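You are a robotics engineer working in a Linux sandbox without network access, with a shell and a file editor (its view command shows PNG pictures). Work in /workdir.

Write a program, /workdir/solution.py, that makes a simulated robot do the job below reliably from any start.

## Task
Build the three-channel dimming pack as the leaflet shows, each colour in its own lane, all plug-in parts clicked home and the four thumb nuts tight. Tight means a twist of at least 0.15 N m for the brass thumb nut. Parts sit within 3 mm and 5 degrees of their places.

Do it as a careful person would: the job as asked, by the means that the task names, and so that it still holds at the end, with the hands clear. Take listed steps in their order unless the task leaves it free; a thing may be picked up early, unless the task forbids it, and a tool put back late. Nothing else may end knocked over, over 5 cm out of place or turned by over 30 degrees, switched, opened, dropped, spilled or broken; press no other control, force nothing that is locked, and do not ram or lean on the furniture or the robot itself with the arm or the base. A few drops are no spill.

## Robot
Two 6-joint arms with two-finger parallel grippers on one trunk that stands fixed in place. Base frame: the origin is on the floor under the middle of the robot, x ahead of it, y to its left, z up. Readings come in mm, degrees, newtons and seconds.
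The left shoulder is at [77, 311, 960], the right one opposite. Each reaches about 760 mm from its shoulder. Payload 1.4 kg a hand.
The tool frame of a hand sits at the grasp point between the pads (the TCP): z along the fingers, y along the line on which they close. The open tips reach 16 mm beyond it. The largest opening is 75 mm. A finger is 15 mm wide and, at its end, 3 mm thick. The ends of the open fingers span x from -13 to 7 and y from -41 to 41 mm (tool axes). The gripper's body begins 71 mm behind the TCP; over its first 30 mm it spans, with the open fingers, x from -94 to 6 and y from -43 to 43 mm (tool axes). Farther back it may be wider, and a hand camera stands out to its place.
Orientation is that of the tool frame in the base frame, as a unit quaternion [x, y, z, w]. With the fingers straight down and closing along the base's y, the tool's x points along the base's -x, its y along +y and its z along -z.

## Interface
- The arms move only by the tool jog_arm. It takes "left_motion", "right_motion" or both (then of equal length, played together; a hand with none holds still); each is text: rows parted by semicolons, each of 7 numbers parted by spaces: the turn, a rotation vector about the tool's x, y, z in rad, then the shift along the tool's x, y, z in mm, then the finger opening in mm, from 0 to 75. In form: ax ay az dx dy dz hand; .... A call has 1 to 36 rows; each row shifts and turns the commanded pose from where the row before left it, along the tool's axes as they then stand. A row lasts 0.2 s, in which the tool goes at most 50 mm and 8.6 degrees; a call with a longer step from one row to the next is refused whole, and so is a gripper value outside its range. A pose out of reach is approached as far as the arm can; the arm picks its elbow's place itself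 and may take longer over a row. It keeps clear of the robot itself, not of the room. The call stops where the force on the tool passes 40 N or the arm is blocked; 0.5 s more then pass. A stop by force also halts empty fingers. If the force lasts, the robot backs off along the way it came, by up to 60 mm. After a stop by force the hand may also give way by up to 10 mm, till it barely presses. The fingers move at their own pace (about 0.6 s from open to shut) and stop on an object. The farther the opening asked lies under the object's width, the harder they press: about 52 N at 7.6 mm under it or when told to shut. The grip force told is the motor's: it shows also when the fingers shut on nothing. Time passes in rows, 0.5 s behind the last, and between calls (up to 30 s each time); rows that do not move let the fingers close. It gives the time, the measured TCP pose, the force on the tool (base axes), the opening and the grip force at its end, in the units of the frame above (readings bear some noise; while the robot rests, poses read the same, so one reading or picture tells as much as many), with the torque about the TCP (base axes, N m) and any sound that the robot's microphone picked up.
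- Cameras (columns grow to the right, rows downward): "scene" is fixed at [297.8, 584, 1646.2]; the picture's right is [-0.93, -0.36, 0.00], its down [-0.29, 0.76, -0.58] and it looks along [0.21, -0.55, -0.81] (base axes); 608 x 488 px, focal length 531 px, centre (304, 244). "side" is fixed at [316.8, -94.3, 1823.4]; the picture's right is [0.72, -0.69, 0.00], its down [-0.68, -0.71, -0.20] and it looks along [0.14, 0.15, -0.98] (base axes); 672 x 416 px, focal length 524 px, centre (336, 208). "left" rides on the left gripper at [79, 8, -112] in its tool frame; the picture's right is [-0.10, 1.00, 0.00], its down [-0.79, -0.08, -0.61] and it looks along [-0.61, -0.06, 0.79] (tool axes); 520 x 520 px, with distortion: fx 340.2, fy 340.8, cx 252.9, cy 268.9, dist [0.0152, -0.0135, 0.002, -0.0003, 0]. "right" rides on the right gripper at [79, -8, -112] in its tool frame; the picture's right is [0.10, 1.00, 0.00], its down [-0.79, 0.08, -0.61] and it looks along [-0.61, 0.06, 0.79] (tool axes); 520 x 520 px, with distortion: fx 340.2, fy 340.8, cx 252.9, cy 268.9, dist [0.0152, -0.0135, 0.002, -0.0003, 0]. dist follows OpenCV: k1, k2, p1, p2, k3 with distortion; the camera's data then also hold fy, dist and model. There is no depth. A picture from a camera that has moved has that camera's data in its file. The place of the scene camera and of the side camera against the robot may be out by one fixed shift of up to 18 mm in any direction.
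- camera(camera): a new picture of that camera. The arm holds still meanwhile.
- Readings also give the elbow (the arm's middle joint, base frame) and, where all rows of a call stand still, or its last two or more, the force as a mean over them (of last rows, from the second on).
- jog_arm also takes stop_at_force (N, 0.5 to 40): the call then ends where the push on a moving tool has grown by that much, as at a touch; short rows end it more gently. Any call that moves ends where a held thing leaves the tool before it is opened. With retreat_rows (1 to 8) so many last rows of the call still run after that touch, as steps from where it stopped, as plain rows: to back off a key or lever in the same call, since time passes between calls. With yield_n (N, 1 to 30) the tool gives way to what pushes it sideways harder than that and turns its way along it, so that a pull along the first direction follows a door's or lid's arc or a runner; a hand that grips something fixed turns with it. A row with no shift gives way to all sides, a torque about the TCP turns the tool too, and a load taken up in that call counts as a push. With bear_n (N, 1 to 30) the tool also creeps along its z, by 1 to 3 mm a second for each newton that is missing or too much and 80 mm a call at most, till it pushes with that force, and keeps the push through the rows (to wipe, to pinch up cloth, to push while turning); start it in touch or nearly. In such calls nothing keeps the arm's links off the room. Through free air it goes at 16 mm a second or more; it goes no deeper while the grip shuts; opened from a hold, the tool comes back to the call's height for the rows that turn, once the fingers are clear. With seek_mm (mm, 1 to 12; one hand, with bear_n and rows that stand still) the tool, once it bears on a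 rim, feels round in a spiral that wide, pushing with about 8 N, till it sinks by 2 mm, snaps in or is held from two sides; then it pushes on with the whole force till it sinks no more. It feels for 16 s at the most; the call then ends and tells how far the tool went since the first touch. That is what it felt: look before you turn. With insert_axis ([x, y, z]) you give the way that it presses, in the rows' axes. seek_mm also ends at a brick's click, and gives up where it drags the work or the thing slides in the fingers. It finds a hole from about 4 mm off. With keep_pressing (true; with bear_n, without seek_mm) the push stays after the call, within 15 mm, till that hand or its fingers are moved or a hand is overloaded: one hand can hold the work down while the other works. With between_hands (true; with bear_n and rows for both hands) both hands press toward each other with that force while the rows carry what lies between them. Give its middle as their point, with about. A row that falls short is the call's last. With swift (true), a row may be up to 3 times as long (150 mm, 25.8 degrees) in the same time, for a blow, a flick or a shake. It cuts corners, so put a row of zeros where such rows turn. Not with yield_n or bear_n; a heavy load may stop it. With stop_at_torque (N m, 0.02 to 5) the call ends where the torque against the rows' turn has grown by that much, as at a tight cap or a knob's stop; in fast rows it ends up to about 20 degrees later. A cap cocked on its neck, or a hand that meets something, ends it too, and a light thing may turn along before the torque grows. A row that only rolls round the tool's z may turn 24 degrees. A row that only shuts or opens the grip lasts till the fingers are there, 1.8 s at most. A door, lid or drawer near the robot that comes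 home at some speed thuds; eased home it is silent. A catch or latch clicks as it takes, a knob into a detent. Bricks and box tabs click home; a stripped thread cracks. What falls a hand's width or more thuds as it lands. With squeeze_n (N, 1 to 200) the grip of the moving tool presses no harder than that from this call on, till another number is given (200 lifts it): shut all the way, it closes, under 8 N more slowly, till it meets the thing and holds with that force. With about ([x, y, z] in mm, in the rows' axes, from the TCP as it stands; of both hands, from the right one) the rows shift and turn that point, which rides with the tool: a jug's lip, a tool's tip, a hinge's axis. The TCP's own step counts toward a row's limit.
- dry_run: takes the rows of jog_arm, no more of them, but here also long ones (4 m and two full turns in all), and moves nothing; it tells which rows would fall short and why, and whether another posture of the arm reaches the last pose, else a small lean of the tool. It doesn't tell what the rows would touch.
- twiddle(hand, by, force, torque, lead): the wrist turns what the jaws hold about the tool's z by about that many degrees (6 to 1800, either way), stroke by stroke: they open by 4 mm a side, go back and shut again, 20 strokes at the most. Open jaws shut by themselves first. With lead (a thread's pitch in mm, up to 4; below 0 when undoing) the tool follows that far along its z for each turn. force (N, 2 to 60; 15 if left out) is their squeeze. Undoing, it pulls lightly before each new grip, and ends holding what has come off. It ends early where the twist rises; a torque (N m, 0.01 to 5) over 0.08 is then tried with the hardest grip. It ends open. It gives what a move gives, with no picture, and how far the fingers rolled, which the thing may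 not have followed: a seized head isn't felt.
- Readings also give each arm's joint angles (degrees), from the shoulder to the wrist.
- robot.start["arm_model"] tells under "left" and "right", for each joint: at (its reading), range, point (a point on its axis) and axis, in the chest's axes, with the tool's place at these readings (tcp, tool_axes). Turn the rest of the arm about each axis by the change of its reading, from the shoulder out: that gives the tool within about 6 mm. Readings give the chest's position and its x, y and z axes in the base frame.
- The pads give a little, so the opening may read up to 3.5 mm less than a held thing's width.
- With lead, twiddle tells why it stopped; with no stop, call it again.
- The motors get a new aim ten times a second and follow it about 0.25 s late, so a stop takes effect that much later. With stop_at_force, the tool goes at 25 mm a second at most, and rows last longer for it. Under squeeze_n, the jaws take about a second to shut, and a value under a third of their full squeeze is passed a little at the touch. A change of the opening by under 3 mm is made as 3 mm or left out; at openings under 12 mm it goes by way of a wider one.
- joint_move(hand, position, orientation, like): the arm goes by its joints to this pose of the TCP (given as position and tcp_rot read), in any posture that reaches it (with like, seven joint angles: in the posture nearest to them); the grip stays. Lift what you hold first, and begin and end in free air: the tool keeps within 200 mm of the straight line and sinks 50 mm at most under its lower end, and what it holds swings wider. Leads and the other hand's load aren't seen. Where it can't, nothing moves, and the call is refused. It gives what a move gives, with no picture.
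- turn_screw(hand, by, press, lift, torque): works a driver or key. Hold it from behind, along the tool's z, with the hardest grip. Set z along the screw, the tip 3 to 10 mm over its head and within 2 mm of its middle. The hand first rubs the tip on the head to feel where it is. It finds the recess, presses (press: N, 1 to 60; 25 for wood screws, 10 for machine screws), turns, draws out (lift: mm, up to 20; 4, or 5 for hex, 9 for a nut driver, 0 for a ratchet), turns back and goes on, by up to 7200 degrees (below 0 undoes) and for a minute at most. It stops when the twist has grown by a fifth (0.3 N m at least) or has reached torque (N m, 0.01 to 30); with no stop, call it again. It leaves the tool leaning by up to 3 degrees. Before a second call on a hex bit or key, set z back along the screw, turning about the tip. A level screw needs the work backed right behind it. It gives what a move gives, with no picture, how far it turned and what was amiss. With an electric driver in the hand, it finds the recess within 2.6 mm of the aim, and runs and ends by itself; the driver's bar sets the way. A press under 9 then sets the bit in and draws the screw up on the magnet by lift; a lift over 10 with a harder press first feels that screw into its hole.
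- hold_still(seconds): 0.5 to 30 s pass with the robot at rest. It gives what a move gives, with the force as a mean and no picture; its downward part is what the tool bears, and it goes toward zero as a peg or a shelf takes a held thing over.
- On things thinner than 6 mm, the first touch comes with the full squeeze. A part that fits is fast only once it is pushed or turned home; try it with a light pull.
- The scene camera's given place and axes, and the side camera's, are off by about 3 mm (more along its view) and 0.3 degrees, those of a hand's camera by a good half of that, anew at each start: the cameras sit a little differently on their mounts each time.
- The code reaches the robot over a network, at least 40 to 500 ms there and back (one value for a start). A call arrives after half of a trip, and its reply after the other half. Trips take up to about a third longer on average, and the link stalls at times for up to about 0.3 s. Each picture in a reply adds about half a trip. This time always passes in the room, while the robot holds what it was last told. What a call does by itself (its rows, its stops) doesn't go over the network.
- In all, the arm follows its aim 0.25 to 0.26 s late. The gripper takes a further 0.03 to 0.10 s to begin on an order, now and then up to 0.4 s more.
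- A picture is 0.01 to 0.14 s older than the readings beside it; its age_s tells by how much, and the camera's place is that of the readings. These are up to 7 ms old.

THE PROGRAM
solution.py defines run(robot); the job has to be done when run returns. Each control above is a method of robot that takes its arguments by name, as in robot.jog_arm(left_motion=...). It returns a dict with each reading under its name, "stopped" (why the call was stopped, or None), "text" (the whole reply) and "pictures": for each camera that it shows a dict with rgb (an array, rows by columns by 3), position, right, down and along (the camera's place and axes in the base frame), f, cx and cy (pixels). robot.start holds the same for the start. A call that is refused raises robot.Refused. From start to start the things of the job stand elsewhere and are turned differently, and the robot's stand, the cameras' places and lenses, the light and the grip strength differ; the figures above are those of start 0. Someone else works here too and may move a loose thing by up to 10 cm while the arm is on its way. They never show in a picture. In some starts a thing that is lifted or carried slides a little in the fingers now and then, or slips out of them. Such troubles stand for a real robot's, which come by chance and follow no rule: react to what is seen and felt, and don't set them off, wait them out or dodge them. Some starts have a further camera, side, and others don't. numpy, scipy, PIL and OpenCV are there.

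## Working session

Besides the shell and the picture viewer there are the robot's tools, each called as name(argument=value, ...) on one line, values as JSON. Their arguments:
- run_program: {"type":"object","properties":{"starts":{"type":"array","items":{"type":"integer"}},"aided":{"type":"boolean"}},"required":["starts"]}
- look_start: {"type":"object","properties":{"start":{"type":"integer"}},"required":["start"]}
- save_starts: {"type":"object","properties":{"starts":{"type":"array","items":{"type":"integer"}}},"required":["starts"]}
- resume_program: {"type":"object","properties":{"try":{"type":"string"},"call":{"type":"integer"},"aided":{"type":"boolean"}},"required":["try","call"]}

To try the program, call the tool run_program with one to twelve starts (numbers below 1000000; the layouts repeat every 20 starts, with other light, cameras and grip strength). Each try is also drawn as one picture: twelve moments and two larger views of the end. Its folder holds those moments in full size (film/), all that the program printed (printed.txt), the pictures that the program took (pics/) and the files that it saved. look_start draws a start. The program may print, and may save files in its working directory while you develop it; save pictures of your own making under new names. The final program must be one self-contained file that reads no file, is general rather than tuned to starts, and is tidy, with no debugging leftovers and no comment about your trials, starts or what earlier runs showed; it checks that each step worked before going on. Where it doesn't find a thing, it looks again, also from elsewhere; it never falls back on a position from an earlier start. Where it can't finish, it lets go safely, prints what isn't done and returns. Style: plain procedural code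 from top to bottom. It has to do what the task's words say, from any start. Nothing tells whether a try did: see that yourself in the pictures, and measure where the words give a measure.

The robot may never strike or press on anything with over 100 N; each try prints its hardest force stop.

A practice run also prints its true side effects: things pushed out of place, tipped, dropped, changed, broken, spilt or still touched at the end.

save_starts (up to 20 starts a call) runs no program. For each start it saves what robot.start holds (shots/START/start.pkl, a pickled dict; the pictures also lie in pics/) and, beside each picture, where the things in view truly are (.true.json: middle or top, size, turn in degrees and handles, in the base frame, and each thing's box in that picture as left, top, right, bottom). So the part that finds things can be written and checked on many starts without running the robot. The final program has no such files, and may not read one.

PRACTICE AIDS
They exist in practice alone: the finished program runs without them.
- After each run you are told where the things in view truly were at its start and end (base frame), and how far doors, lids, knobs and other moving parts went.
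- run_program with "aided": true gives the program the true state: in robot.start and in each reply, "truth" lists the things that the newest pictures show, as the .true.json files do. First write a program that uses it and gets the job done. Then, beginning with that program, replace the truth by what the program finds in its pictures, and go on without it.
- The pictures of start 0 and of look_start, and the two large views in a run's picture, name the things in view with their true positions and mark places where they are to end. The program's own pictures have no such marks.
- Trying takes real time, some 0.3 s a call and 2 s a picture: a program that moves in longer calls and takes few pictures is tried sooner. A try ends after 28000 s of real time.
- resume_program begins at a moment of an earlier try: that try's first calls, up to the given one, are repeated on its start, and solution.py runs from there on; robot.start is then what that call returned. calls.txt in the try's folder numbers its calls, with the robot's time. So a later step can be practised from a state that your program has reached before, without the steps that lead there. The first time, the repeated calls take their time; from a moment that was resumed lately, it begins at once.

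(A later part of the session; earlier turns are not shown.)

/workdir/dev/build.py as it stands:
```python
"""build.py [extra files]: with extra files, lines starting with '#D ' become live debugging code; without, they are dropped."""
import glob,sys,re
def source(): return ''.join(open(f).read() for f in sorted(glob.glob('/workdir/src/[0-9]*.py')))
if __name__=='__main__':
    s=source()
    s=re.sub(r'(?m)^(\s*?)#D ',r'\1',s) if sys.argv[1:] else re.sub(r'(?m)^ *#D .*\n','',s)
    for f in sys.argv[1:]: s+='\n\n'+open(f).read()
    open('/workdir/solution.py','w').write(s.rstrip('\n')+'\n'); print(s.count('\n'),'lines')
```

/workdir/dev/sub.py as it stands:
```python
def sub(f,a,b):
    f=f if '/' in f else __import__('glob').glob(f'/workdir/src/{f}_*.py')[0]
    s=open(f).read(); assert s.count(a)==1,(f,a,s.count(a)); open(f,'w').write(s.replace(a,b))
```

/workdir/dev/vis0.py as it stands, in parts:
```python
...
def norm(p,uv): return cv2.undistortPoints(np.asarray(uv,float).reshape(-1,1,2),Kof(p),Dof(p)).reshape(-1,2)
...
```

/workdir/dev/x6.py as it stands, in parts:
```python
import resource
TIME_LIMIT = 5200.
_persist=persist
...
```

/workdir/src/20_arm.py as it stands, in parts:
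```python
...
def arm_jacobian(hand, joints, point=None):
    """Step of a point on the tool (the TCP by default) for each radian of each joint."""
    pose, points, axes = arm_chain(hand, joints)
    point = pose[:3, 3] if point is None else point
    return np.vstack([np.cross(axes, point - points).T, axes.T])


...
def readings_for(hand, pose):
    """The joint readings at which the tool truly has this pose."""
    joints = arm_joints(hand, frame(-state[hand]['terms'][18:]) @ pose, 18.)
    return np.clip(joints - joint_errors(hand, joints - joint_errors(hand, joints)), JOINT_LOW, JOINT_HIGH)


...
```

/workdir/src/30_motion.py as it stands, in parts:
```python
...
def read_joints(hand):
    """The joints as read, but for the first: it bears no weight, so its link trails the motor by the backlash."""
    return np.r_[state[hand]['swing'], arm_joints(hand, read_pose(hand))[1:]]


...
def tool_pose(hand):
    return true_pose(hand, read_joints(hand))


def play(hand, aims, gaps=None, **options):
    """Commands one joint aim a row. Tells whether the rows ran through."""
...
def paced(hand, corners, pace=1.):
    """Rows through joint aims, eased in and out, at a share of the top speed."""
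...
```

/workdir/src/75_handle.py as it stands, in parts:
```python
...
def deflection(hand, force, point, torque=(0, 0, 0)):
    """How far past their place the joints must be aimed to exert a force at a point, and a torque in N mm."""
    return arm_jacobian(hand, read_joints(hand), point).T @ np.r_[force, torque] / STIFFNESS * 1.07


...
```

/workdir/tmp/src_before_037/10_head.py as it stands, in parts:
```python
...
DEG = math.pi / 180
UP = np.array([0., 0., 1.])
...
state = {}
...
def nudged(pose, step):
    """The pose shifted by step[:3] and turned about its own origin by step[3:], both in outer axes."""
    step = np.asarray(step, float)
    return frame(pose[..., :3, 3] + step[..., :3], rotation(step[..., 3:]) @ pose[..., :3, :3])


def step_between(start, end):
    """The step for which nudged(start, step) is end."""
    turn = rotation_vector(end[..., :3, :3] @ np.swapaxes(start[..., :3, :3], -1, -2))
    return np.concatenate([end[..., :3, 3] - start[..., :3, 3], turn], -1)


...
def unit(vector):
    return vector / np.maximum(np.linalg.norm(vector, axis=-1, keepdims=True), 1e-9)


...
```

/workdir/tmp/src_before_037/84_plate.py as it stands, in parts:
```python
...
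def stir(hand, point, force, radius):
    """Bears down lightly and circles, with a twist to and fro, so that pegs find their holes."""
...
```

```bash
cd /workdir/dev; cat > /tmp/e1.py <<'EOF'
import sys; sys.path.insert(0,'/workdir/dev')
from sub import sub
sub('86', "return risen < 4.", "return risen < 2.8")
sub('84', '''def stir(hand, point, force, radius):
    """Bears down lightly and circles, with a twist to and fro, so that pegs find their holes."""
    joints, arm = read_joints(hand), state[hand]
    rest = joints + arm['droop'] + deflection(hand, -force * UP, point)
    phase = np.arange(1, 33) * 2 * math.pi / 9
    swell = radius * np.sin(np.arange(1, 33) * math.pi / 32) ** .7
    steps = np.column_stack([swell * np.cos(phase), swell * np.sin(phase), np.zeros((32, 3)), swell * np.sin(phase * 1.62) * .3 * DEG])
    play(hand, np.vstack([(arm['aim'] + rest) / 2, rest + steps @ np.linalg.inv(arm_jacobian(hand, joints, point)).T]))
''', '''def stir(hand, point, off, radius):
    """Bears down lightly and circles, with a twist to and fro, so that pegs that are a step off find their holes."""
    joints, arm = read_joints(hand), state[hand]
    rest = joints + arm['droop'] + deflection(hand, -3 * UP, point)
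    phase = np.arange(1, 33) * 2 * math.pi / 9
    swell = radius * np.sin(np.arange(1, 33) * math.pi / 32) ** .7
    circling = np.column_stack([np.cos(phase), np.sin(phase), np.zeros((32, 3)), np.sin(phase * 1.62) * .3 * DEG])
    steps = swell[:, None] * circling - off * [1, 1, 0, .7, .7, .7]
    rows = rest + np.linalg.solve(arm_jacobian(hand, joints, point), steps.T).T
    play(hand, np.vstack([(arm['aim'] + rows[0]) / 2, rows]))
''')
sub('84', "stir(hand, seen[:3, 3], 3., radius)", "stir(hand, seen[:3, 3], off, radius)")
sub('88', '''    arm, start, force = state[hand], tool_pose(hand), 3.
    whole = step_between(start, goal)
    length, way, done = np.linalg.norm(whole[:3]), unit(whole[:3] * [1, 1, 0]), 0.
    while done < length - 2 and force < 26:
        wanted = min(done + 16, length + 4)
        ahead = nudged(start, whole * wanted / length)
        aim = readings_for(hand, ahead) + arm['droop'] + deflection(hand, force * way + lift * UP, ahead[:3, 3])
        if not play(hand, paced(hand, [arm['aim'], aim], .3)):
            break
        done, before = step_between(start, tool_pose(hand))[:3] @ way, done
        force += .12 * (wanted - done) + (done - before < 2)
''', '''    arm, start = state[hand], tool_pose(hand)
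    whole = step_between(start, goal)
    length, way = np.linalg.norm(whole[:3]), unit(whole[:3] * [1, 1, 0])
    done, force, stops = 0., 3., 0
    while done < length - 2 and force < 26 and stops < 4:
        wanted = min(done + 16, length + 4)
        ahead = nudged(start, whole * wanted / length)
        aim = readings_for(hand, ahead) + arm['droop'] + deflection(hand, force * way + lift * UP, ahead[:3, 3])
        ran = play(hand, paced(hand, [arm['aim'], aim], .3))
        done, before = step_between(start, tool_pose(hand))[:3] @ way, done
        force += .12 * (wanted - done) + (done - before < 2) if ran else -1
        lift -= .3 * max((tool_pose(hand) - ahead)[2, 3] - 2, 0)
        stops += not ran
''')
EOF
python3 /tmp/e1.py; cd /workdir; sed -i 's/TIME_LIMIT = 5200./TIME_LIMIT = 4200./' dev/x6.py; grep -h "drag " runs/036_start*/log.txt | awk '{print}' | tail -60 | cut -c1-120
```

```text
[194 c130 v51]     drag 11 of 47 F 9.5 [14.26 -0.86 -0.11  0.75 -2.67  0.21]
[195 c131 v51]     drag 19 of 47 F 10.4 [ 7.72 -0.16  1.19  0.77 -1.31  0.08]
[196 c132 v51]     drag 31 of 47 F 10.9 [ 4.09  0.91  2.48  0.86 -0.26 -0.39]
[197 c133 v51]     drag 43 of 47 F 11.3 [ 3.7   1.73  2.98  1.13 -0.57 -0.5 ]
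[198 c134 v51]     drag 52 of 47 F 11.3 [-0.35  1.21  3.38  0.67  0.35 -0.51]
[2222 c1370 v363]     drag 11 of 44 F 3.6 [-4.94  0.18  1.57 -0.56  0.51  0.61]
[2223 c1371 v363]     drag 18 of 44 F 4.7 [-9.12  0.13  1.26 -0.88  1.46  1.2 ]
[2225 c1372 v363]     drag 30 of 44 F 5.2 [-4.06 -0.02  1.94 -0.66  0.34  0.43]
[2226 c1373 v363]     drag 45 of 44 F 5.2 [-0.52 -0.71  1.1  -0.66 -0.41  0.02]
[229 c123 v51]     drag 9 of 42 F 3.8 [ 6.92  2.21 -0.29 -0.39 -0.37  0.09]
[230 c124 v51]     drag 10 of 42 F 6.6 [15.14  1.88  0.38 -0.96 -2.14 -0.05]
[232 c125 v51]     drag 13 of 42 F 8.2 [13.05  0.67  1.47 -0.97 -1.82  0.29]
[233 c126 v51]     drag 20 of 42 F 9.3 [ 9.32 -0.45  3.26 -0.99 -1.14  0.5 ]
[234 c127 v51]     drag 29 of 42 F 10.1 [ 6.56 -1.    4.17 -1.14 -0.34  0.82]
[236 c128 v51]     drag 38 of 42 F 10.9 [ 6.68 -1.42  4.83 -1.18 -0.09  1.01]
[237 c129 v51]     drag 47 of 42 F 10.8 [-0.82 -1.48  5.91 -0.98  1.03  1.  ]
[2578 c1367 v386]     drag 8 of 34 F 3.9 [-7.87  0.07  1.41 -0.39  1.37  0.88]
[2579 c1368 v386]     drag 15 of 34 F 5.1 [-9.37  0.93  2.8  -0.42  1.66  1.48]
[2581 c1369 v386]     drag 24 of 34 F 5.8 [-6.27  1.81  1.85 -0.54  1.05  1.52]
[2582 c1370 v386]     drag 37 of 34 F 6.0 [-0.97  2.53  2.1  -0.41  0.44  0.46]
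[184 c128 v51]     drag 9 of 44 F 3.8 [ 6.91 -0.93 -0.64  0.54 -0.64  0.23]
[186 c129 v51]     drag 10 of 44 F 6.6 [14.86 -0.95 -1.14  0.71 -2.44  0.08]
[187 c130 v51]     drag 13 of 44 F 8.1 [12.71  0.25 -0.2   0.83 -2.   -0.17]
[188 c131 v51]     drag 20 of 44 F 9.2 [ 9.14  1.23  0.73  0.58 -1.46 -0.54]
[189 c132 v51]     drag 30 of 44 F 10.1 [ 6.77  1.81  1.79  0.77 -0.85 -0.72]
[190 c133 v51]     drag 40 of 44 F 10.7 [ 5.29  1.97  2.4   1.08 -0.05 -0.69]
[191 c134 v51]     drag 49 of 44 F 10.5 [-1.34  1.83  2.63  0.98  0.84 -0.84]
[222 c128 v51]     drag 8 of 41 F 3.9 [ 7.83 -0.59 -0.48  0.7  -0.69 -0.42]
[223 c129 v51]     drag 9 of 41 F 6.8 [15.32 -0.42  0.07  0.93 -2.56 -0.33]
[225 c130 v51]     drag 12 of 41 F 8.3 [12.83  0.2   0.89  0.7  -2.22 -0.32]
[226 c131 v51]     drag 18 of 41 F 9.5 [10.24  0.43  1.72  0.71 -1.63 -0.51]
[227 c132 v51]     drag 26 of 41 F 10.5 [ 8.24  0.88  2.68  0.6  -1.15 -0.44]
[229 c133 v51]     drag 38 of 41 F 11.0 [ 3.77  0.75  3.85  0.49 -0.2  -0.69]
[230 c134 v51]     drag 46 of 41 F 10.8 [-1.35  0.    4.69  0.61  0.96 -0.53]
[226 c160 v63]     drag 7 of 142 F 4.0 [ 8.71  0.74 -2.68 -0.49 -1.06  0.08]
[227 c161 v63]     drag 10 of 142 F 5.6 [13.27 -0.   -1.69 -0.55 -2.22  0.28]
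[229 c162 v63]     drag 15 of 142 F 7.0 [11.1  -0.69  0.25 -0.68 -2.01  0.5 ]
[230 c163 v63]     drag 21 of 142 F 8.2 [10.39 -1.75  3.28 -0.82 -1.47  0.84]
[231 c164 v63]     drag 29 of 142 F 9.1 [ 7.29 -1.87  5.25 -1.17 -1.03  0.93]
[232 c165 v63]     drag 39 of 142 F 9.9 [ 6.56 -2.59  7.95 -1.13 -1.17  1.04]
[258 c188 v66]     drag 8 of 110 F 3.9 [ 7.49  0.53 -0.   -0.94 -1.08 -0.03]
[259 c189 v66]     drag 10 of 110 F 6.6 [14.22  0.14 -0.06 -0.71 -2.58 -0.16]
[260 c190 v66]     drag 15 of 110 F 7.9 [11.07 -1.4   1.83 -0.98 -1.81  0.31]
[261 c191 v66]     drag 21 of 110 F 9.2 [10.78 -2.23  2.84 -1.31 -1.73  0.54]
[262 c192 v66]     drag 32 of 110 F 9.8 [ 5.1  -2.66  5.26 -1.33 -0.74  0.78]
[264 c193 v66]     drag 41 of 110 F 10.6 [ 6.35 -3.09  6.76 -1.27 -1.24  1.13]
[265 c194 v66]     drag 53 of 110 F 11.1 [ 4.28 -3.52  7.6  -1.15 -0.6   1.38]
[266 c195 v66]     drag 63 of 110 F 11.8 [ 5.97 -3.57  8.6  -1.45 -0.64  1.38]
[267 c196 v66]     drag 73 of 110 F 12.5 [ 5.99 -4.38  8.97 -1.97 -0.7   1.37]
[269 c197 v66]     drag 85 of 110 F 13.0 [ 4.84 -4.43  9.8  -1.68 -0.98  1.71]
[270 c198 v66]     drag 96 of 110 F 13.6 [ 5.1  -4.88 10.34 -1.68 -0.33  1.85]
[271 c199 v66]     drag 110 of 110 F 13.9 [ 2.12 -5.84 11.17 -2.09 -0.07  1.96]
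[151 c101 v45]     drag 8 of 54 F 4.0 [ 8.26  2.25 -0.53 -0.19 -1.06 -0.03]
[152 c102 v45]     drag 8 of 54 F 6.8 [15.34  2.33 -0.34 -0.45 -2.49 -0.11]
[154 c103 v45]     drag 12 of 54 F 8.3 [12.11  2.17  0.32 -0.14 -2.05  0.1 ]
[155 c104 v45]     drag 18 of 54 F 9.5 [10.11  2.29  1.97 -0.29 -1.69  0.19]
[156 c105 v45]     drag 28 of 54 F 10.2 [ 6.21  2.03  3.25 -0.13 -0.87  0.38]
[157 c106 v45]     drag 39 of 54 F 10.8 [ 4.92  2.09  4.7   0.02 -0.49  0.34]
[158 c107 v45]     drag 49 of 54 F 11.6 [ 6.32  1.77  4.55 -0.16 -0.21  0.07]
[160 c108 v45]     drag 58 of 54 F 11.6 [ 0.19  1.74  5.11 -0.11  0.82  0.26]
```

```bash
cd /workdir/dev; python3 - <<'EOF'
from sub import sub
sub('88', "lift -= .3 * max((tool_pose(hand) - ahead)[2, 3] - 2, 0)", "lift = max(lift - .3 * max((tool_pose(hand) - ahead)[2, 3] - 3, 0), -5)")
EOF
cd /workdir; python3 dev/build.py dev/hooks.py dev/x6.py; python3 -c "import ast;ast.parse(open('solution.py').read())"
```

```text
2266 lines
```

run_program(starts=[83,84,86,88,90,91,94,95,98,97])

```text
start 83: the program ran to its end; ended at 3093 s after 1642 calls; force stops 0; side effects: none; picture: runs/038_start83/film.png
truly, at the start (base frame, mm): black face plate middle [576.0, -353.0, 778.0], turned -90.0 degrees; white outlet module middle [569.0, 231.0, 767.0], turned -160.0 degrees; white outlet module middle [480.0, 186.0, 767.0], turned -167.0 degrees; white outlet module middle [593.0, 74.0, 767.0], turned -170.0 degrees; yellow fuse middle [397.0, 223.0, 757.0], turned 36.0 degrees; yellow fuse middle [560.0, 127.0, 757.0], turned -76.0 degrees; yellow fuse middle [562.0, 185.0, 757.0], turned -108.0 degrees; red dimmer module middle [495.0, 103.0, 766.0], turned -60.0 degrees; green dimmer module middle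 [424.0, -48.0, 766.0], turned -40.0 degrees; blue dimmer module middle [307.0, 286.0, 763.0], turned 56.0 degrees; brass thumb nut middle [457.0, 245.0, 757.0], turned 176.0 degrees; brass thumb nut middle [347.0, 86.0, 757.0], turned 119.0 degrees; brass thumb nut middle [451.0, 11.0, 757.0], turned 40.0 degrees; brass thumb nut middle [330.0, 3.0, 746.0], turned -178.0 degrees; red lamp lens middle [375.0, -379.0, 758.0], turned -163.0 degrees; green lamp lens middle [420.0, -444.0, 758.0], turned 52.0 degrees
truly, at the end (base frame, mm): black face plate middle [545.0, -94.0, 802.0], turned -90.0 degrees; white outlet module middle [583.0, -155.0, 777.0], turned -90.0 degrees; white outlet module middle [583.0, -93.0, 777.0], turned -90.0 degrees; white outlet module middle [583.0, -31.0, 776.0], turned 91.0 degrees; yellow fuse middle [547.0, -155.0, 771.0], turned 90.0 degrees; yellow fuse middle [547.0, -31.0, 771.0], turned -90.0 degrees; yellow fuse middle [547.0, -93.0, 771.0], turned 90.0 degrees; red dimmer module middle [511.0, -31.0, 783.0], turned -90.0 degrees; green dimmer module middle [511.0, -93.0, 783.0], turned 90.0 degrees; blue dimmer module middle [511.0, -155.0, 783.0], turned 90.0 degrees; brass thumb nut middle [493.0, -196.0, 796.0], turned 99.0 degrees; brass thumb nut middle [492.0, 10.0, 796.0], turned -120.0 degrees; brass thumb nut middle [598.0, 10.0, 796.0], turned -137.0 degrees; brass thumb nut middle [599.0, -196.0, 796.0], turned 157.0 degrees; red lamp lens middle [546.0, -32.0, 797.0], turned -59.0 degrees; green lamp lens middle [546.0, -94.0, 797.0], turned -18.0 degrees
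Setback: the nut is no longer there
Setback: the case did not follow

start 84: the program ran to its end; ended at 2160 s after 1417 calls; force stops 1, the hardest at 104 N; side effects: none; picture: runs/038_start84/film.png
truly, at the start (base frame, mm): black face plate middle [526.0, -303.0, 778.0], turned -90.0 degrees; white outlet module middle [507.0, 307.0, 767.0], turned -131.0 degrees; white outlet module middle [447.0, 134.0, 767.0], turned 4.0 degrees; white outlet module middle [537.0, 123.0, 767.0], turned -91.0 degrees; yellow fuse middle [310.0, 288.0, 757.0], turned -132.0 degrees; yellow fuse middle [494.0, 203.0, 762.0], turned -90.0 degrees; yellow fuse middle [494.0, 133.0, 762.0], turned -90.0 degrees; red dimmer module middle [441.0, 201.0, 766.0], turned 4.0 degrees; green dimmer module middle [380.0, 31.0, 766.0], turned 95.0 degrees; blue dimmer module middle [403.0, 276.0, 766.0], turned -168.0 degrees; brass thumb nut middle [412.0, 321.0, 757.0], turned -158.0 degrees; brass thumb nut middle [284.0, 110.0, 749.0], turned -23.0 degrees; brass thumb nut middle [386.0, 82.0, 757.0], turned -88.0 degrees; brass thumb nut middle [357.0, 198.0, 757.0], turned 149.0 degrees; red lamp lens middle [349.0, -299.0, 758.0], turned -90.0 degrees; green lamp lens middle [375.0, -234.0, 758.0], turned 5.0 degrees
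truly, at the end (base frame, mm): black face plate middle [416.0, -41.0, 802.0], turned -94.0 degrees; white outlet module middle [449.0, -105.0, 777.0], turned -93.0 degrees; white outlet module middle [456.0, 19.0, 777.0], turned -94.0 degrees; white outlet module middle [453.0, -43.0, 777.0], turned -93.0 degrees; yellow fuse middle [413.0, -103.0, 771.0], turned -94.0 degrees; yellow fuse middle [417.0, -41.0, 771.0], turned -93.0 degrees; yellow fuse middle [421.0, 21.0, 771.0], turned -94.0 degrees; red dimmer module middle [385.0, 23.0, 783.0], turned 86.0 degrees; green dimmer module middle [381.0, -39.0, 783.0], turned -94.0 degrees; blue dimmer module middle [377.0, -101.0, 783.0], turned 87.0 degrees; brass thumb nut middle [357.0, -141.0, 796.0], turned 137.0 degrees; brass thumb nut middle [462.0, -147.0, 796.0], turned 166.0 degrees; brass thumb nut middle [475.0, 59.0, 796.0], turned 127.0 degrees; brass thumb nut middle [369.0, 65.0, 796.0], turned -178.0 degrees; red lamp lens middle [421.0, 21.0, 797.0], turned 66.0 degrees; green lamp lens middle [417.0, -41.0, 797.0], turned 21.0 degrees
Setback: the right arm was stopped: stopped in row 8 (right hand): the force on the tool passed its limit at 104 N (the readings are from after the stop); the commanded pose is now the measured one

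start 86: the program ran to its end; ended at 2615 s after 1543 calls; force stops 0; side effects: none; picture: runs/038_start86/film.png
truly, at the start (base frame, mm): black face plate middle [526.0, -303.0, 778.0], turned -90.0 degrees; white outlet module middle [559.0, 273.0, 767.0], turned -90.0 degrees; white outlet module middle [559.0, 203.0, 767.0], turned -90.0 degrees; white outlet module middle [559.0, 133.0, 767.0], turned -90.0 degrees; yellow fuse middle [597.0, 352.0, 751.0], turned 165.0 degrees; yellow fuse middle [506.0, 240.0, 757.0], turned 13.0 degrees; yellow fuse middle [494.0, 133.0, 762.0], turned -90.0 degrees; red dimmer module middle [443.0, 114.0, 766.0], turned 42.0 degrees; green dimmer module middle [372.0, 15.0, 766.0], turned 135.0 degrees; blue dimmer module middle [284.0, 331.0, 755.0], turned 70.0 degrees; brass thumb nut middle [380.0, 259.0, 757.0], turned 141.0 degrees; brass thumb nut middle [309.0, 134.0, 757.0], turned 72.0 degrees; brass thumb nut middle [363.0, 103.0, 757.0], turned -40.0 degrees; brass thumb nut middle [281.0, 211.0, 746.0], turned -178.0 degrees; red lamp lens middle [324.0, -409.0, 758.0], turned -103.0 degrees; green lamp lens middle [432.0, -351.0, 758.0], turned -157.0 degrees
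truly, at the end (base frame, mm): black face plate middle [411.0, -42.0, 802.0], turned -93.0 degrees; white outlet module middle [446.0, -105.0, 777.0], turned 87.0 degrees; white outlet module middle [449.0, -43.0, 777.0], turned -93.0 degrees; white outlet module middle [452.0, 19.0, 777.0], turned -92.0 degrees; yellow fuse middle [410.0, -103.0, 771.0], turned -93.0 degrees; yellow fuse middle [413.0, -41.0, 771.0], turned -93.0 degrees; yellow fuse middle [415.0, 21.0, 771.0], turned -93.0 degrees; red dimmer module middle [379.0, 22.0, 783.0], turned -92.0 degrees; green dimmer module middle [377.0, -40.0, 783.0], turned -93.0 degrees; blue dimmer module middle [374.0, -101.0, 783.0], turned 87.0 degrees; brass thumb nut middle [354.0, -142.0, 796.0], turned -63.0 degrees; brass thumb nut middle [460.0, -146.0, 796.0], turned 167.0 degrees; brass thumb nut middle [469.0, 59.0, 796.0], turned 36.0 degrees; brass thumb nut middle [363.0, 64.0, 796.0], turned 173.0 degrees; red lamp lens middle [415.0, 20.0, 797.0], turned 6.0 degrees; green lamp lens middle [412.0, -42.0, 797.0], turned 112.0 degrees
Setback: the outlet is no longer there

start 88: the program ran to its end; ended at 2762 s after 1574 calls; force stops 0; side effects: none; picture: runs/038_start88/film.png
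truly, at the start (base frame, mm): black face plate middle [526.0, -353.0, 778.0], turned -90.0 degrees; white outlet module middle [559.0, 223.0, 767.0], turned -90.0 degrees; white outlet module middle [559.0, 153.0, 767.0], turned -90.0 degrees; white outlet module middle [559.0, 83.0, 767.0], turned -90.0 degrees; yellow fuse middle [544.0, 304.0, 751.0], turned 163.0 degrees; yellow fuse middle [500.0, 191.0, 757.0], turned -67.0 degrees; yellow fuse middle [511.0, 152.0, 757.0], turned 88.0 degrees; red dimmer module middle [424.0, 153.0, 774.0], turned -90.0 degrees; green dimmer module middle [424.0, 83.0, 774.0], turned -90.0 degrees; blue dimmer module middle [449.0, 294.0, 762.0], turned 70.0 degrees; brass thumb nut middle [324.0, 204.0, 757.0], turned 156.0 degrees; brass thumb nut middle [398.0, 19.0, 757.0], turned 18.0 degrees; brass thumb nut middle [280.0, 28.0, 746.0], turned -22.0 degrees; brass thumb nut middle [352.0, 139.0, 757.0], turned -80.0 degrees; red lamp lens middle [348.0, -362.0, 758.0], turned -115.0 degrees; green lamp lens middle [362.0, -409.0, 758.0], turned 83.0 degrees
truly, at the end (base frame, mm): black face plate middle [412.0, -93.0, 802.0], turned -92.0 degrees; white outlet module middle [446.0, -155.0, 777.0], turned 88.0 degrees; white outlet module middle [448.0, -93.0, 777.0], turned -92.0 degrees; white outlet module middle [450.0, -31.0, 777.0], turned -91.0 degrees; yellow fuse middle [410.0, -154.0, 771.0], turned 88.0 degrees; yellow fuse middle [412.0, -92.0, 771.0], turned -91.0 degrees; yellow fuse middle [414.0, -30.0, 771.0], turned -92.0 degrees; red dimmer module middle [378.0, -29.0, 783.0], turned -92.0 degrees; green dimmer module middle [376.0, -91.0, 783.0], turned -92.0 degrees; blue dimmer module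 middle [374.0, -153.0, 783.0], turned 89.0 degrees; brass thumb nut middle [355.0, -193.0, 796.0], turned -19.0 degrees; brass thumb nut middle [467.0, 9.0, 796.0], turned 51.0 degrees; brass thumb nut middle [461.0, -196.0, 796.0], turned -31.0 degrees; brass thumb nut middle [361.0, 12.0, 796.0], turned -108.0 degrees; red lamp lens middle [414.0, -31.0, 797.0], turned -123.0 degrees; green lamp lens middle [413.0, -93.0, 797.0], turned 175.0 degrees
Setback: the fingers missed the dimmer
Setback: the fingers missed the nut

start 90: the program ran to its end; ended at 1236 s after 781 calls; force stops 0; side effects: none; picture: runs/038_start90/film.png
truly, at the start (base frame, mm): black face plate middle [576.0, -403.0, 778.0], turned -90.0 degrees; white outlet module middle [609.0, 173.0, 767.0], turned -90.0 degrees; white outlet module middle [389.0, -61.0, 767.0], turned -73.0 degrees; white outlet module middle [609.0, 33.0, 767.0], turned -90.0 degrees; yellow fuse middle [666.0, 243.0, 751.0], turned -100.0 degrees; yellow fuse middle [565.0, 27.0, 757.0], turned 64.0 degrees; yellow fuse middle [512.0, 71.0, 757.0], turned -107.0 degrees; red dimmer module middle [490.0, 133.0, 766.0], turned -61.0 degrees; green dimmer module middle [561.0, 130.0, 766.0], turned 5.0 degrees; blue dimmer module middle [478.0, 264.0, 763.0], turned 28.0 degrees; brass thumb nut middle [362.0, 184.0, 757.0], turned -122.0 degrees; brass thumb nut middle [336.0, -38.0, 751.0], turned -89.0 degrees; brass thumb nut middle [363.0, 48.0, 757.0], turned -65.0 degrees; brass thumb nut middle [345.0, 100.0, 757.0], turned -146.0 degrees; red lamp lens middle [422.0, -425.0, 758.0], turned -10.0 degrees; green lamp lens middle [432.0, -517.0, 758.0], turned -91.0 degrees
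truly, at the end (base frame, mm): black face plate middle [576.0, -403.0, 778.0], turned -90.0 degrees; white outlet module middle [466.0, -203.0, 777.0], turned -91.0 degrees; white outlet module middle [468.0, -79.0, 777.0], turned -91.0 degrees; white outlet module middle [467.0, -141.0, 777.0], turned 89.0 degrees; yellow fuse middle [666.0, 243.0, 751.0], turned -101.0 degrees; yellow fuse middle [432.0, -79.0, 771.0], turned -91.0 degrees; yellow fuse middle [431.0, -141.0, 771.0], turned -92.0 degrees; red dimmer module middle [490.0, 133.0, 766.0], turned -61.0 degrees; green dimmer module middle [561.0, 130.0, 766.0], turned 6.0 degrees; blue dimmer module middle [478.0, 264.0, 763.0], turned 28.0 degrees; brass thumb nut middle [362.0, 184.0, 757.0], turned -122.0 degrees; brass thumb nut middle [407.0, 99.0, 757.0], turned -25.0 degrees; brass thumb nut middle [363.0, 48.0, 757.0], turned -65.0 degrees; brass thumb nut middle [345.0, 100.0, 757.0], turned -146.0 degrees; red lamp lens middle [422.0, -425.0, 758.0], turned -10.0 degrees; green lamp lens middle [432.0, -517.0, 758.0], turned -91.0 degrees
Setback: no yellow fuse could be taken up
Setback: no yellow fuse could be taken up
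Setback: no yellow fuse could be taken up
Setback: no yellow fuse could be taken up
Setback: no yellow fuse could be taken up
Setback: no yellow fuse could be taken up
Setback: no yellow fuse could be taken up

start 91: the program ran to its end; ended at 2334 s after 1481 calls; force stops 0; side effects: none; picture: runs/038_start91/film.png
truly, at the start (base frame, mm): black face plate middle [576.0, -253.0, 778.0], turned -90.0 degrees; white outlet module middle [609.0, 323.0, 767.0], turned -90.0 degrees; white outlet module middle [609.0, 253.0, 767.0], turned -90.0 degrees; white outlet module middle [609.0, 183.0, 767.0], turned -90.0 degrees; yellow fuse middle [498.0, 380.0, 757.0], turned -74.0 degrees; yellow fuse middle [563.0, 241.0, 757.0], turned 39.0 degrees; yellow fuse middle [492.0, 205.0, 757.0], turned -169.0 degrees; red dimmer module middle [502.0, 274.0, 766.0], turned 164.0 degrees; green dimmer module middle [388.0, 55.0, 766.0], turned 18.0 degrees; blue dimmer module middle [385.0, 416.0, 763.0], turned -3.0 degrees; brass thumb nut middle [429.0, 368.0, 757.0], turned -42.0 degrees; brass thumb nut middle [348.0, 247.0, 757.0], turned 146.0 degrees; brass thumb nut middle [443.0, 216.0, 757.0], turned -159.0 degrees; brass thumb nut middle [388.0, 141.0, 757.0], turned -180.0 degrees; red lamp lens middle [476.0, -212.0, 758.0], turned 11.0 degrees; green lamp lens middle [373.0, -271.0, 758.0], turned 28.0 degrees
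truly, at the end (base frame, mm): black face plate middle [547.0, 16.0, 802.0], turned -89.0 degrees; white outlet module middle [585.0, -46.0, 777.0], turned -90.0 degrees; white outlet module middle [584.0, 17.0, 777.0], turned -90.0 degrees; white outlet module middle [584.0, 78.0, 777.0], turned -89.0 degrees; yellow fuse middle [549.0, -46.0, 771.0], turned 91.0 degrees; yellow fuse middle [548.0, 16.0, 772.0], turned -90.0 degrees; yellow fuse middle [548.0, 78.0, 771.0], turned 90.0 degrees; red dimmer module middle [512.0, 78.0, 783.0], turned 90.0 degrees; green dimmer module middle [512.0, 16.0, 783.0], turned 91.0 degrees; blue dimmer module middle [513.0, -46.0, 783.0], turned -90.0 degrees; brass thumb nut middle [495.0, -87.0, 796.0], turned 44.0 degrees; brass thumb nut middle [494.0, 119.0, 796.0], turned 51.0 degrees; brass thumb nut middle [601.0, -86.0, 796.0], turned -58.0 degrees; brass thumb nut middle [600.0, 120.0, 796.0], turned 173.0 degrees; red lamp lens middle [548.0, 78.0, 797.0], turned -154.0 degrees; green lamp lens middle [548.0, 16.0, 797.0], turned -92.0 degrees
Setback: the case did not follow

start 94: the program ran to its end; ended at 2352 s after 1402 calls; force stops 0; side effects: none; picture: runs/038_start94/film.png
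truly, at the start (base frame, mm): black face plate middle [476.0, -353.0, 778.0], turned -90.0 degrees; white outlet module middle [470.0, 262.0, 767.0], turned 73.0 degrees; white outlet module middle [509.0, 153.0, 767.0], turned -90.0 degrees; white outlet module middle [512.0, 73.0, 767.0], turned 108.0 degrees; yellow fuse middle [314.0, 237.0, 757.0], turned -96.0 degrees; yellow fuse middle [328.0, -24.0, 757.0], turned 175.0 degrees; yellow fuse middle [355.0, -227.0, 757.0], turned -75.0 degrees; red dimmer module middle [395.0, 107.0, 766.0], turned -80.0 degrees; green dimmer module middle [296.0, -81.0, 766.0], turned 125.0 degrees; blue dimmer module middle [408.0, 232.0, 766.0], turned 109.0 degrees; brass thumb nut middle [284.0, 296.0, 752.0], turned 179.0 degrees; brass thumb nut middle [304.0, 25.0, 757.0], turned 113.0 degrees; brass thumb nut middle [253.0, 35.0, 757.0], turned -54.0 degrees; brass thumb nut middle [317.0, 80.0, 757.0], turned -113.0 degrees; red lamp lens middle [365.0, -463.0, 758.0], turned 121.0 degrees; green lamp lens middle [296.0, -443.0, 758.0], turned -4.0 degrees
truly, at the end (base frame, mm): black face plate middle [415.0, -91.0, 802.0], turned -91.0 degrees; white outlet module middle [451.0, -153.0, 777.0], turned 89.0 degrees; white outlet module middle [452.0, -91.0, 777.0], turned 89.0 degrees; white outlet module middle [453.0, -29.0, 777.0], turned 89.0 degrees; yellow fuse middle [415.0, -153.0, 771.0], turned -91.0 degrees; yellow fuse middle [417.0, -29.0, 772.0], turned -91.0 degrees; red dimmer module middle [381.0, -28.0, 783.0], turned 89.0 degrees; green dimmer module middle [380.0, -90.0, 783.0], turned -91.0 degrees; brass thumb nut middle [361.0, -193.0, 796.0], turned 42.0 degrees; brass thumb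 nut middle [470.0, 12.0, 796.0], turned 105.0 degrees; brass thumb nut middle [364.0, 13.0, 796.0], turned -20.0 degrees; brass thumb nut middle [467.0, -194.0, 796.0], turned -101.0 degrees; red lamp lens middle [417.0, -29.0, 797.0], turned 171.0 degrees; green lamp lens middle [416.0, -91.0, 797.0], turned 87.0 degrees; blue lamp lens middle [415.0, -153.0, 797.0], turned 66.0 degrees; red knob middle [381.0, -28.0, 802.0], turned -42.0 degrees

start 95: the program ran to its end; ended at 2640 s after 1632 calls; force stops 4, the hardest at 48 N; side effects: none; picture: runs/038_start95/film.png
truly, at the start (base frame, mm): black face plate middle [526.0, -253.0, 778.0], turned -90.0 degrees; white outlet module middle [559.0, 323.0, 767.0], turned -90.0 degrees; white outlet module middle [559.0, 253.0, 767.0], turned -90.0 degrees; white outlet module middle [372.0, 6.0, 767.0], turned 1.0 degrees; yellow fuse middle [463.0, 372.0, 757.0], turned 43.0 degrees; yellow fuse middle [494.0, 253.0, 762.0], turned -90.0 degrees; yellow fuse middle [478.0, 169.0, 757.0], turned 5.0 degrees; red dimmer module middle [346.0, 83.0, 766.0], turned 176.0 degrees; green dimmer module middle [380.0, -144.0, 766.0], turned 79.0 degrees; blue dimmer module middle [335.0, 378.0, 766.0], turned 126.0 degrees; brass thumb nut middle [414.0, 335.0, 757.0], turned -58.0 degrees; brass thumb nut middle [307.0, 171.0, 757.0], turned 115.0 degrees; brass thumb nut middle [375.0, 223.0, 757.0], turned -33.0 degrees; brass thumb nut middle [388.0, 147.0, 757.0], turned 64.0 degrees; red lamp lens middle [352.0, -278.0, 758.0], turned 134.0 degrees; green lamp lens middle [371.0, -323.0, 758.0], turned -70.0 degrees
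truly, at the end (base frame, mm): black face plate middle [506.0, 14.0, 802.0], turned -89.0 degrees; white outlet module middle [544.0, -48.0, 777.0], turned -89.0 degrees; white outlet module middle [543.0, 14.0, 777.0], turned -89.0 degrees; white outlet module middle [542.0, 76.0, 777.0], turned 91.0 degrees; yellow fuse middle [508.0, -49.0, 771.0], turned 91.0 degrees; yellow fuse middle [507.0, 13.0, 772.0], turned -89.0 degrees; yellow fuse middle [506.0, 75.0, 771.0], turned 91.0 degrees; red dimmer module middle [470.0, 75.0, 783.0], turned -89.0 degrees; blue dimmer module middle [472.0, -49.0, 783.0], turned 91.0 degrees; brass thumb nut middle [454.0, -90.0, 796.0], turned -14.0 degrees; brass thumb nut middle [560.0, -89.0, 796.0], turned -64.0 degrees; brass thumb nut middle [452.0, 116.0, 796.0], turned -35.0 degrees; brass thumb nut middle [558.0, 117.0, 796.0], turned -118.0 degrees; red lamp lens middle [507.0, 76.0, 797.0], turned 38.0 degrees; green lamp lens middle [507.0, 14.0, 797.0], turned -36.0 degrees; blue lamp lens middle [508.0, -48.0, 797.0], turned 141.0 degrees
Setback: the lens did not go home
Setback: the lens did not go home

start 98: the program ran to its end; ended at 2901 s after 1589 calls; force stops 0; side effects: none; picture: runs/038_start98/film.png
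truly, at the start (base frame, mm): black face plate middle [526.0, -303.0, 778.0], turned -90.0 degrees; white outlet module middle [582.0, 120.0, 767.0], turned -1.0 degrees; white outlet module middle [559.0, 203.0, 767.0], turned -90.0 degrees; white outlet module middle [521.0, 121.0, 767.0], turned -41.0 degrees; yellow fuse middle [465.0, 283.0, 757.0], turned 139.0 degrees; yellow fuse middle [476.0, 232.0, 757.0], turned -50.0 degrees; yellow fuse middle [329.0, 17.0, 757.0], turned 10.0 degrees; red dimmer module middle [376.0, -8.0, 766.0], turned 177.0 degrees; green dimmer module middle [441.0, 181.0, 766.0], turned -170.0 degrees; blue dimmer module middle [363.0, 327.0, 766.0], turned 164.0 degrees; brass thumb nut middle [423.0, 320.0, 757.0], turned 164.0 degrees; brass thumb nut middle [366.0, 192.0, 757.0], turned -1.0 degrees; brass thumb nut middle [356.0, 110.0, 757.0], turned -98.0 degrees; brass thumb nut middle [335.0, 61.0, 757.0], turned 97.0 degrees; red lamp lens middle [422.0, -321.0, 758.0], turned -104.0 degrees; green lamp lens middle [370.0, -408.0, 758.0], turned 157.0 degrees
truly, at the end (base frame, mm): black face plate middle [417.0, -42.0, 802.0], turned -91.0 degrees; white outlet module middle [454.0, -43.0, 777.0], turned 89.0 degrees; white outlet module middle [452.0, -105.0, 777.0], turned 89.0 degrees; white outlet module middle [455.0, 19.0, 777.0], turned -91.0 degrees; yellow fuse middle [418.0, -42.0, 771.0], turned 88.0 degrees; yellow fuse middle [420.0, 20.0, 771.0], turned 88.0 degrees; red dimmer module middle [384.0, 21.0, 783.0], turned 89.0 degrees; green dimmer module middle [382.0, -41.0, 783.0], turned 89.0 degrees; brass thumb nut middle [361.0, -143.0, 796.0], turned -63.0 degrees; brass thumb nut middle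 [367.0, 63.0, 796.0], turned 19.0 degrees; brass thumb nut middle [467.0, -146.0, 796.0], turned 170.0 degrees; brass thumb nut middle [473.0, 60.0, 796.0], turned 143.0 degrees; red lamp lens middle [420.0, 20.0, 797.0], turned 35.0 degrees; green lamp lens middle [418.0, -42.0, 797.0], turned 66.0 degrees; blue lamp lens middle [417.0, -104.0, 797.0], turned -142.0 degrees; red knob middle [384.0, 21.0, 802.0], turned 136.0 degrees
Setback: the fuse is no longer there

start 97: the program ran to its end; ended at 2741 s after 1509 calls; force stops 2, the hardest at 49 N; side effects: none; picture: runs/038_start97/film.png
truly, at the start (base frame, mm): black face plate middle [476.0, -203.0, 778.0], turned -90.0 degrees; white outlet module middle [509.0, 373.0, 767.0], turned -90.0 degrees; white outlet module middle [509.0, 303.0, 767.0], turned -90.0 degrees; white outlet module middle [509.0, 233.0, 767.0], turned -90.0 degrees; yellow fuse middle [347.0, 370.0, 757.0], turned 124.0 degrees; yellow fuse middle [474.0, 237.0, 757.0], turned 79.0 degrees; yellow fuse middle [423.0, 228.0, 757.0], turned 41.0 degrees; red dimmer module middle [394.0, 303.0, 766.0], turned 153.0 degrees; green dimmer module middle [374.0, 233.0, 774.0], turned -90.0 degrees; blue dimmer module middle [247.0, 148.0, 766.0], turned -111.0 degrees; brass thumb nut middle [454.0, 393.0, 757.0], turned -68.0 degrees; brass thumb nut middle [261.0, 308.0, 757.0], turned 163.0 degrees; brass thumb nut middle [331.0, 251.0, 757.0], turned 93.0 degrees; brass thumb nut middle [277.0, 228.0, 757.0], turned -64.0 degrees; red lamp lens middle [334.0, -187.0, 758.0], turned -90.0 degrees; green lamp lens middle [318.0, -320.0, 758.0], turned -144.0 degrees
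truly, at the end (base frame, mm): black face plate middle [447.0, 60.0, 802.0], turned -90.0 degrees; white outlet module middle [485.0, -2.0, 777.0], turned -89.0 degrees; white outlet module middle [484.0, 60.0, 777.0], turned -90.0 degrees; white outlet module middle [483.0, 122.0, 777.0], turned -89.0 degrees; yellow fuse middle [449.0, -2.0, 771.0], turned -89.0 degrees; yellow fuse middle [448.0, 60.0, 771.0], turned 90.0 degrees; yellow fuse middle [447.0, 122.0, 771.0], turned 90.0 degrees; red dimmer module middle [411.0, 121.0, 783.0], turned 90.0 degrees; green dimmer module middle [412.0, 59.0, 783.0], turned -90.0 degrees; blue dimmer module middle [413.0, -3.0, 783.0], turned -89.0 degrees; brass thumb nut middle [395.0, -44.0, 796.0], turned 0.0 degrees; brass thumb nut middle [393.0, 162.0, 796.0], turned -122.0 degrees; brass thumb nut middle [499.0, 163.0, 796.0], turned 80.0 degrees; brass thumb nut middle [501.0, -43.0, 796.0], turned -169.0 degrees; red lamp lens middle [447.0, 122.0, 797.0], turned -108.0 degrees; green lamp lens middle [448.0, 60.0, 797.0], turned -117.0 degrees
Setback: the right arm fell short of its goal
Setback: the lens did not go home
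```

```bash
cd /workdir; for s in 83 84 86 88 90 91 94 95 98 97; do echo "== $s"; grep "TROUBLE\|ALL DONE\|NOT DONE\|CRASH\|!!.*stopped\|thud\|crack\|out of reach" runs/038_start$s/log.txt | cut -c1-220; done
```

```text
== 83
[310 c172 v60] TROUBLE the nut is no longer there
[483 c275 v89]   !! jog_arm stopped in row 3 (right hand): the arm was blocked (hand on something outside); the commanded pose is now the measured one []
[485 c276 v89]   !! jog_arm stopped in row 14 (right hand): the arm was blocked (hand on something outside); the commanded pose is now the measured one []
[494 c279 v89]   !! jog_arm stopped in row 3 (right hand): the arm was blocked (hand on something outside); the commanded pose is now the measured one []
[496 c280 v89]   !! jog_arm stopped in row 13 (right hand): the arm was blocked (hand on something outside); the commanded pose is now the measured one []
[510 c288 v90] TROUBLE the case did not follow
[3084 c1637 v419] ALL DONE
== 84
[1175 c829 v223]   !! jog_arm stopped in row 8 (right hand): the force on the tool passed its limit at 104 N (the readings are from after the stop); the commanded pose is now the measured one []
[1177 c829 v223] TROUBLE the right arm was stopped: stopped in row 8 (right hand): the force on the tool passed its limit at 104 N (the readings are from after the stop); the commanded pose is now the measured one
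[2152 c1412 v359] ALL DONE
== 86
[407 c247 v79] TROUBLE the outlet is no longer there
[2608 c1538 v397] ALL DONE
== 88
[1164 c725 v189] TROUBLE the fingers missed the dimmer
[1648 c987 v259] TROUBLE the fingers missed the nut
[2754 c1569 v407] ALL DONE
== 90
[278 c176 v57]   !! jog_arm stopped in row 3 (right hand): the arm was blocked (hand on something outside); the commanded pose is now the measured one []
[283 c179 v57]   !! jog_arm stopped in row 3 (right hand): the arm was blocked (hand on something outside); the commanded pose is now the measured one []
[294 c186 v57]   !! jog_arm stopped in row 3 (right hand): the arm was blocked (hand on something outside); the commanded pose is now the measured one []
[296 c187 v57]   !! jog_arm stopped in row 11 (right hand): the arm was blocked (hand on something outside); the commanded pose is now the measured one []
[960 c620 v162] TROUBLE no yellow fuse could be taken up
[1005 c646 v170] TROUBLE no yellow fuse could be taken up
[1049 c672 v178] TROUBLE no yellow fuse could be taken up
[1093 c698 v186] TROUBLE no yellow fuse could be taken up
[1137 c724 v194] TROUBLE no yellow fuse could be taken up
[1182 c750 v202] TROUBLE no yellow fuse could be taken up
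[1226 c776 v210] TROUBLE no yellow fuse could be taken up
[1226 c776 v210] NOT DONE 15
== 91
[251 c176 v57]   !! jog_arm stopped in row 3 (left hand): the arm was blocked (hand on something outside); the commanded pose is now the measured one []
[253 c177 v57]   !! jog_arm stopped in row 14 (left hand): the arm was blocked (hand on something outside); the commanded pose is now the measured one []
[257 c178 v57]   !! jog_arm stopped in row 12 (left hand): the arm was blocked (hand on something outside); the commanded pose is now the measured one []
[260 c179 v57]   !! jog_arm stopped in row 12 (left hand): the arm was blocked (hand on something outside); the commanded pose is now the measured one []
[272 c187 v58] TROUBLE the case did not follow
[306 c218 v60]   !! jog_arm stopped in row 3 (left hand): the arm was blocked (hand on something outside); the commanded pose is now the measured one []
[2308 c1463 v360]   !! jog_arm stopped in row 3 (left hand): the arm was blocked; the commanded pose is now the measured one []
[2326 c1476 v361] ALL DONE
== 94
[2343 c1397 v351] ALL DONE
== 95
[2108 c1287 v327]   !! jog_arm stopped in row 7 (left hand): the force on the tool passed its limit at 44 N (the readings are from after the stop); the commanded pose is now the measured one []
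[2110 c1288 v327]   !! jog_arm stopped in row 7 (left hand): the force on the tool passed its limit at 46 N (the readings are from after the stop); the commanded pose is now the measured one []
[2112 c1288 v327] TROUBLE the lens did not go home
[2219 c1350 v340]   !! jog_arm stopped in row 7 (left hand): the force on the tool passed its limit at 44 N (the readings are from after the stop); the commanded pose is now the measured one []
[2221 c1351 v340]   !! jog_arm stopped in row 7 (left hand): the force on the tool passed its limit at 48 N (the readings are from after the stop); the commanded pose is now the measured one []
[2223 c1351 v340] TROUBLE the lens did not go home
[2632 c1627 v407] ALL DONE
== 98
[886 c524 v152] TROUBLE the fuse is no longer there
[2892 c1584 v415] ALL DONE
== 97
[1659 c932 v240] TROUBLE the right arm fell short of its goal
[2337 c1267 v315]   !! jog_arm stopped in row 7 (left hand): the force on the tool passed its limit at 47 N (the readings are from after the stop); the commanded pose is now the measured one []
[2340 c1268 v315]   !! jog_arm stopped in row 7 (left hand): the force on the tool passed its limit at 49 N (the readings are from after the stop); the commanded pose is now the measured one []
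[2342 c1268 v315] TROUBLE the lens did not go home
[2732 c1504 v371] ALL DONE
```

```bash
cd /workdir; grep -n -B32 -A14 "104 N (the readings are from after the stop); the commanded pose is now the measured one \[" runs/038_start84/log.txt | cut -c1-210; sed -n 822,834p runs/038_start84/calls.txt | cut -c1-900
```

```text
485-[1121 c784 v213]     twist [-0.17, -0.06, 0.16] J6 35.2
486-[1122 c785 v213]     twist [-0.18, -0.07, 0.18] J6 31.8
487-[1123 c786 v213]     twist [-0.13, 0.06, 0.24] J6 28.9
488-[1124 c787 v213]     twist [-0.18, 0.03, 0.23] J6 26.3
489-[1125 c788 v213]     twist [-0.2, 0.05, 0.29] J6 23.9
490-[1126 c789 v213]     twist [-0.24, 0.07, 0.33] J6 21.9
491-[1128 c790 v213]     twist [-0.11, 0.03, 0.38] J6 19.9
492-[1131 c793 v213] CK 793 DONE fit_part nut yellow rss 269 cpu 68
493-[1132 c794 v213]     anchor left [-0.02 -0.05  0.47 -0.33 -0.08 -0.01]
494-[1141 c801 v216]   examined yellow nut [-142.2  143.2  -10.9] tilt 1 score 0.54 lead 0.14 marks 1.95 sunk -2.14 3 views
495-[1141 c801 v216] plan yellow nut [-142.2  143.2  -10.9] tilt 1 score 0.54 lead 0.14 marks 1.95 sunk -2.14 ('right', 24.0, '1.8', 't-4 y4', 't-4 y21', True)
496-[1146 c803 v216]     anchor right [-0.08 -0.27 -0.   -0.02  0.18 -0.08]
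497-[1151 c806 v217]     refit nut [-0.12 -0.01] match 0.54 n 62 col 0.95 [ 0.38  5.61  2.81  0.27 -0.58  0.68]
498-[1153 c808 v217]     creep [-0.3  -0.27 -0.44  0.04  0.14 -0.2 ]
499-[1159 c814 v217]     creep [ 0.69  0.09 -6.01  0.09 -0.54  0.11]
500-[1160 c815 v217]     shut 22.4 for 24.0 55.9
501-[1162 c817 v218]     refit nut [-0.06 -0.08  0.06  0.07] match 0.77 n 38 col 1.00 [ -1.8    0.23   1.89   1.9  -22.89   0.39]
502-[1167 c820 v219]     refit nut [0.44 0.44 0.34 0.31] match 0.84 n 37 col 0.94 [-0.22  0.5  -0.01  0.16 -0.12  0.03]
503-[1167 c820 v219]     case match 0.81 n 204 [-0.33  0.68  1.01  0.04  0.04  0.17]
504-[1167 c820 v219]     line_up miss [-21.08  -6.73  17.62  -6.71  14.03  -0.29] off [ 24.26   8.01  -5.63   6.85 -14.17   0.13]
505-[1169 c822 v220]     refit nut [0.5  0.5  0.39 0.36] match 0.88 n 37 col 0.93 [-0.02  0.04  0.01  0.12 -0.08  0.02]
506-[1169 c822 v220]     case match 0.82 n 210 [-0.85  0.28 -0.26  0.03  0.37  0.03]
507-[1169 c822 v220]     line_up miss [-20.83  -6.    17.59  -5.57  14.44  -1.35] off [ 25.13   7.01  -6.18   5.71 -14.85   1.32]
508-[1171 c824 v221]     refit nut [0.53 0.53 0.4  0.4 ] match 0.90 n 37 col 0.93 [ 0.03  0.01 -0.    0.06 -0.04  0.01]
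509-[1171 c824 v221]     case match 0.84 n 198 [ 0.31  0.31 -1.08  0.1   0.41 -0.08]
510-[1171 c824 v221]     line_up miss [-22.16  -5.57  18.25  -5.39  14.15  -1.8 ] off [ 26.08   6.41  -6.62   5.38 -14.41   1.85]
511-[1173 c826 v222]     refit nut [0.53 0.53 0.4  0.4 ] match 0.90 n 36 col 0.94 [ 0.03 -0.   -0.03  0.05 -0.04  0.01]
512-[1173 c826 v222]     case match 0.82 n 197 [ 0.    0.09 -1.98  0.18  0.72 -0.13]
513-[1173 c826 v222]     line_up miss [-23.05  -4.36  19.12  -5.12  14.25  -2.29] off [ 27.23   5.28  -7.05   5.05 -14.72   2.43]
514-[1175 c828 v223]     refit nut [0.52 0.52 0.39 0.39] match 0.90 n 36 col 0.94 [ 0.01  0.01 -0.03  0.05 -0.04  0.01]
515-[1175 c828 v223]     case match 0.83 n 198 [ 0.24 -0.04 -2.97  0.25  0.63 -0.03]
516-[1175 c828 v223]     line_up miss [-23.9   -3.67  19.6   -5.09  14.44  -2.92] off [ 28.     4.66  -7.6    5.01 -14.6    3.02]
517:[1175 c829 v223]   !! jog_arm stopped in row 8 (right hand): the force on the tool passed its limit at 104 N (the readings are from after the stop); the commanded pose is now the measured one []
518-[1177 c829 v223] TROUBLE the right arm was stopped: stopped in row 8 (right hand): the force on the tool passed its limit at 104 N (the readings are from after the stop); the commanded pose is now the measu
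519-[1177 c829 v223] CK 829 trouble
520-[1180 c832 v223]     anchor right [ 0.12  0.26  0.81 -1.22 -0.48  0.07]
521-[1184 c835 v224]     refit nut [0.29 0.28 0.19 0.18] match 0.87 n 37 col 1.00 [ 0.45 -0.06  0.24 -0.02  0.13  0.01]
522-[1188 c838 v224]     creep [ 13.16  12.99 -19.24  -3.27   2.46  -0.23]
523-[1194 c843 v224]     anchor right [-0.3   0.8   0.61 -0.55 -0.08  0.18]
524-[1196 c846 v225]     case match 0.86 n 558 [ 1.32  0.45  0.88  0.19 -0.05  0.18]
525-[1200 c848 v225]     anchor left [-0.08 -0.16  0.07 -0.23  0.01  0.08]
526-[1210 c855 v228]   examined yellow nut [-137.9  140.3   -8.1] tilt 90 score 0.52 lead 0.46 marks 0.87 sunk -0.97 3 views
527-[1210 c855 v228] plan yellow nut [-137.9  140.3   -8.1] tilt 90 score 0.52 lead 0.46 marks 0.87 sunk -0.97 ('left', 24.0, '-0.3', 't-22 y12', 't53 y-60', False)
528-[1212 c856 v228]     anchor left [-0.   -0.03  0.04  0.03 -0.12 -0.09]
529-[1215 c859 v229]     refit nut [0.19 0.19] match 0.48 n 77 col 1.00 [-2.   -0.63  0.19 -0.    0.01 -0.44]
530-[1215 c859 v229]     creep [-1.18 -0.08  0.27  0.26 -0.12 -0.23]
531-[1220 c864 v229]     creep [ 0.84 -0.44 -0.84 -0.11 -0.38 -0.17]
822 1168.8 s camera
823 1170.9 s jog_arm
824 1170.9 s camera
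825 1172.8 s jog_arm
826 1172.9 s camera
827 1174.8 s jog_arm
828 1174.8 s camera
829 1177.0 s jog_arm
830 1177.8 s jog_arm
831 1178.7 s jog_arm
832 1180.1 s jog_arm
833 1180.8 s joint_move
834 1184.3 s jog_arm
```

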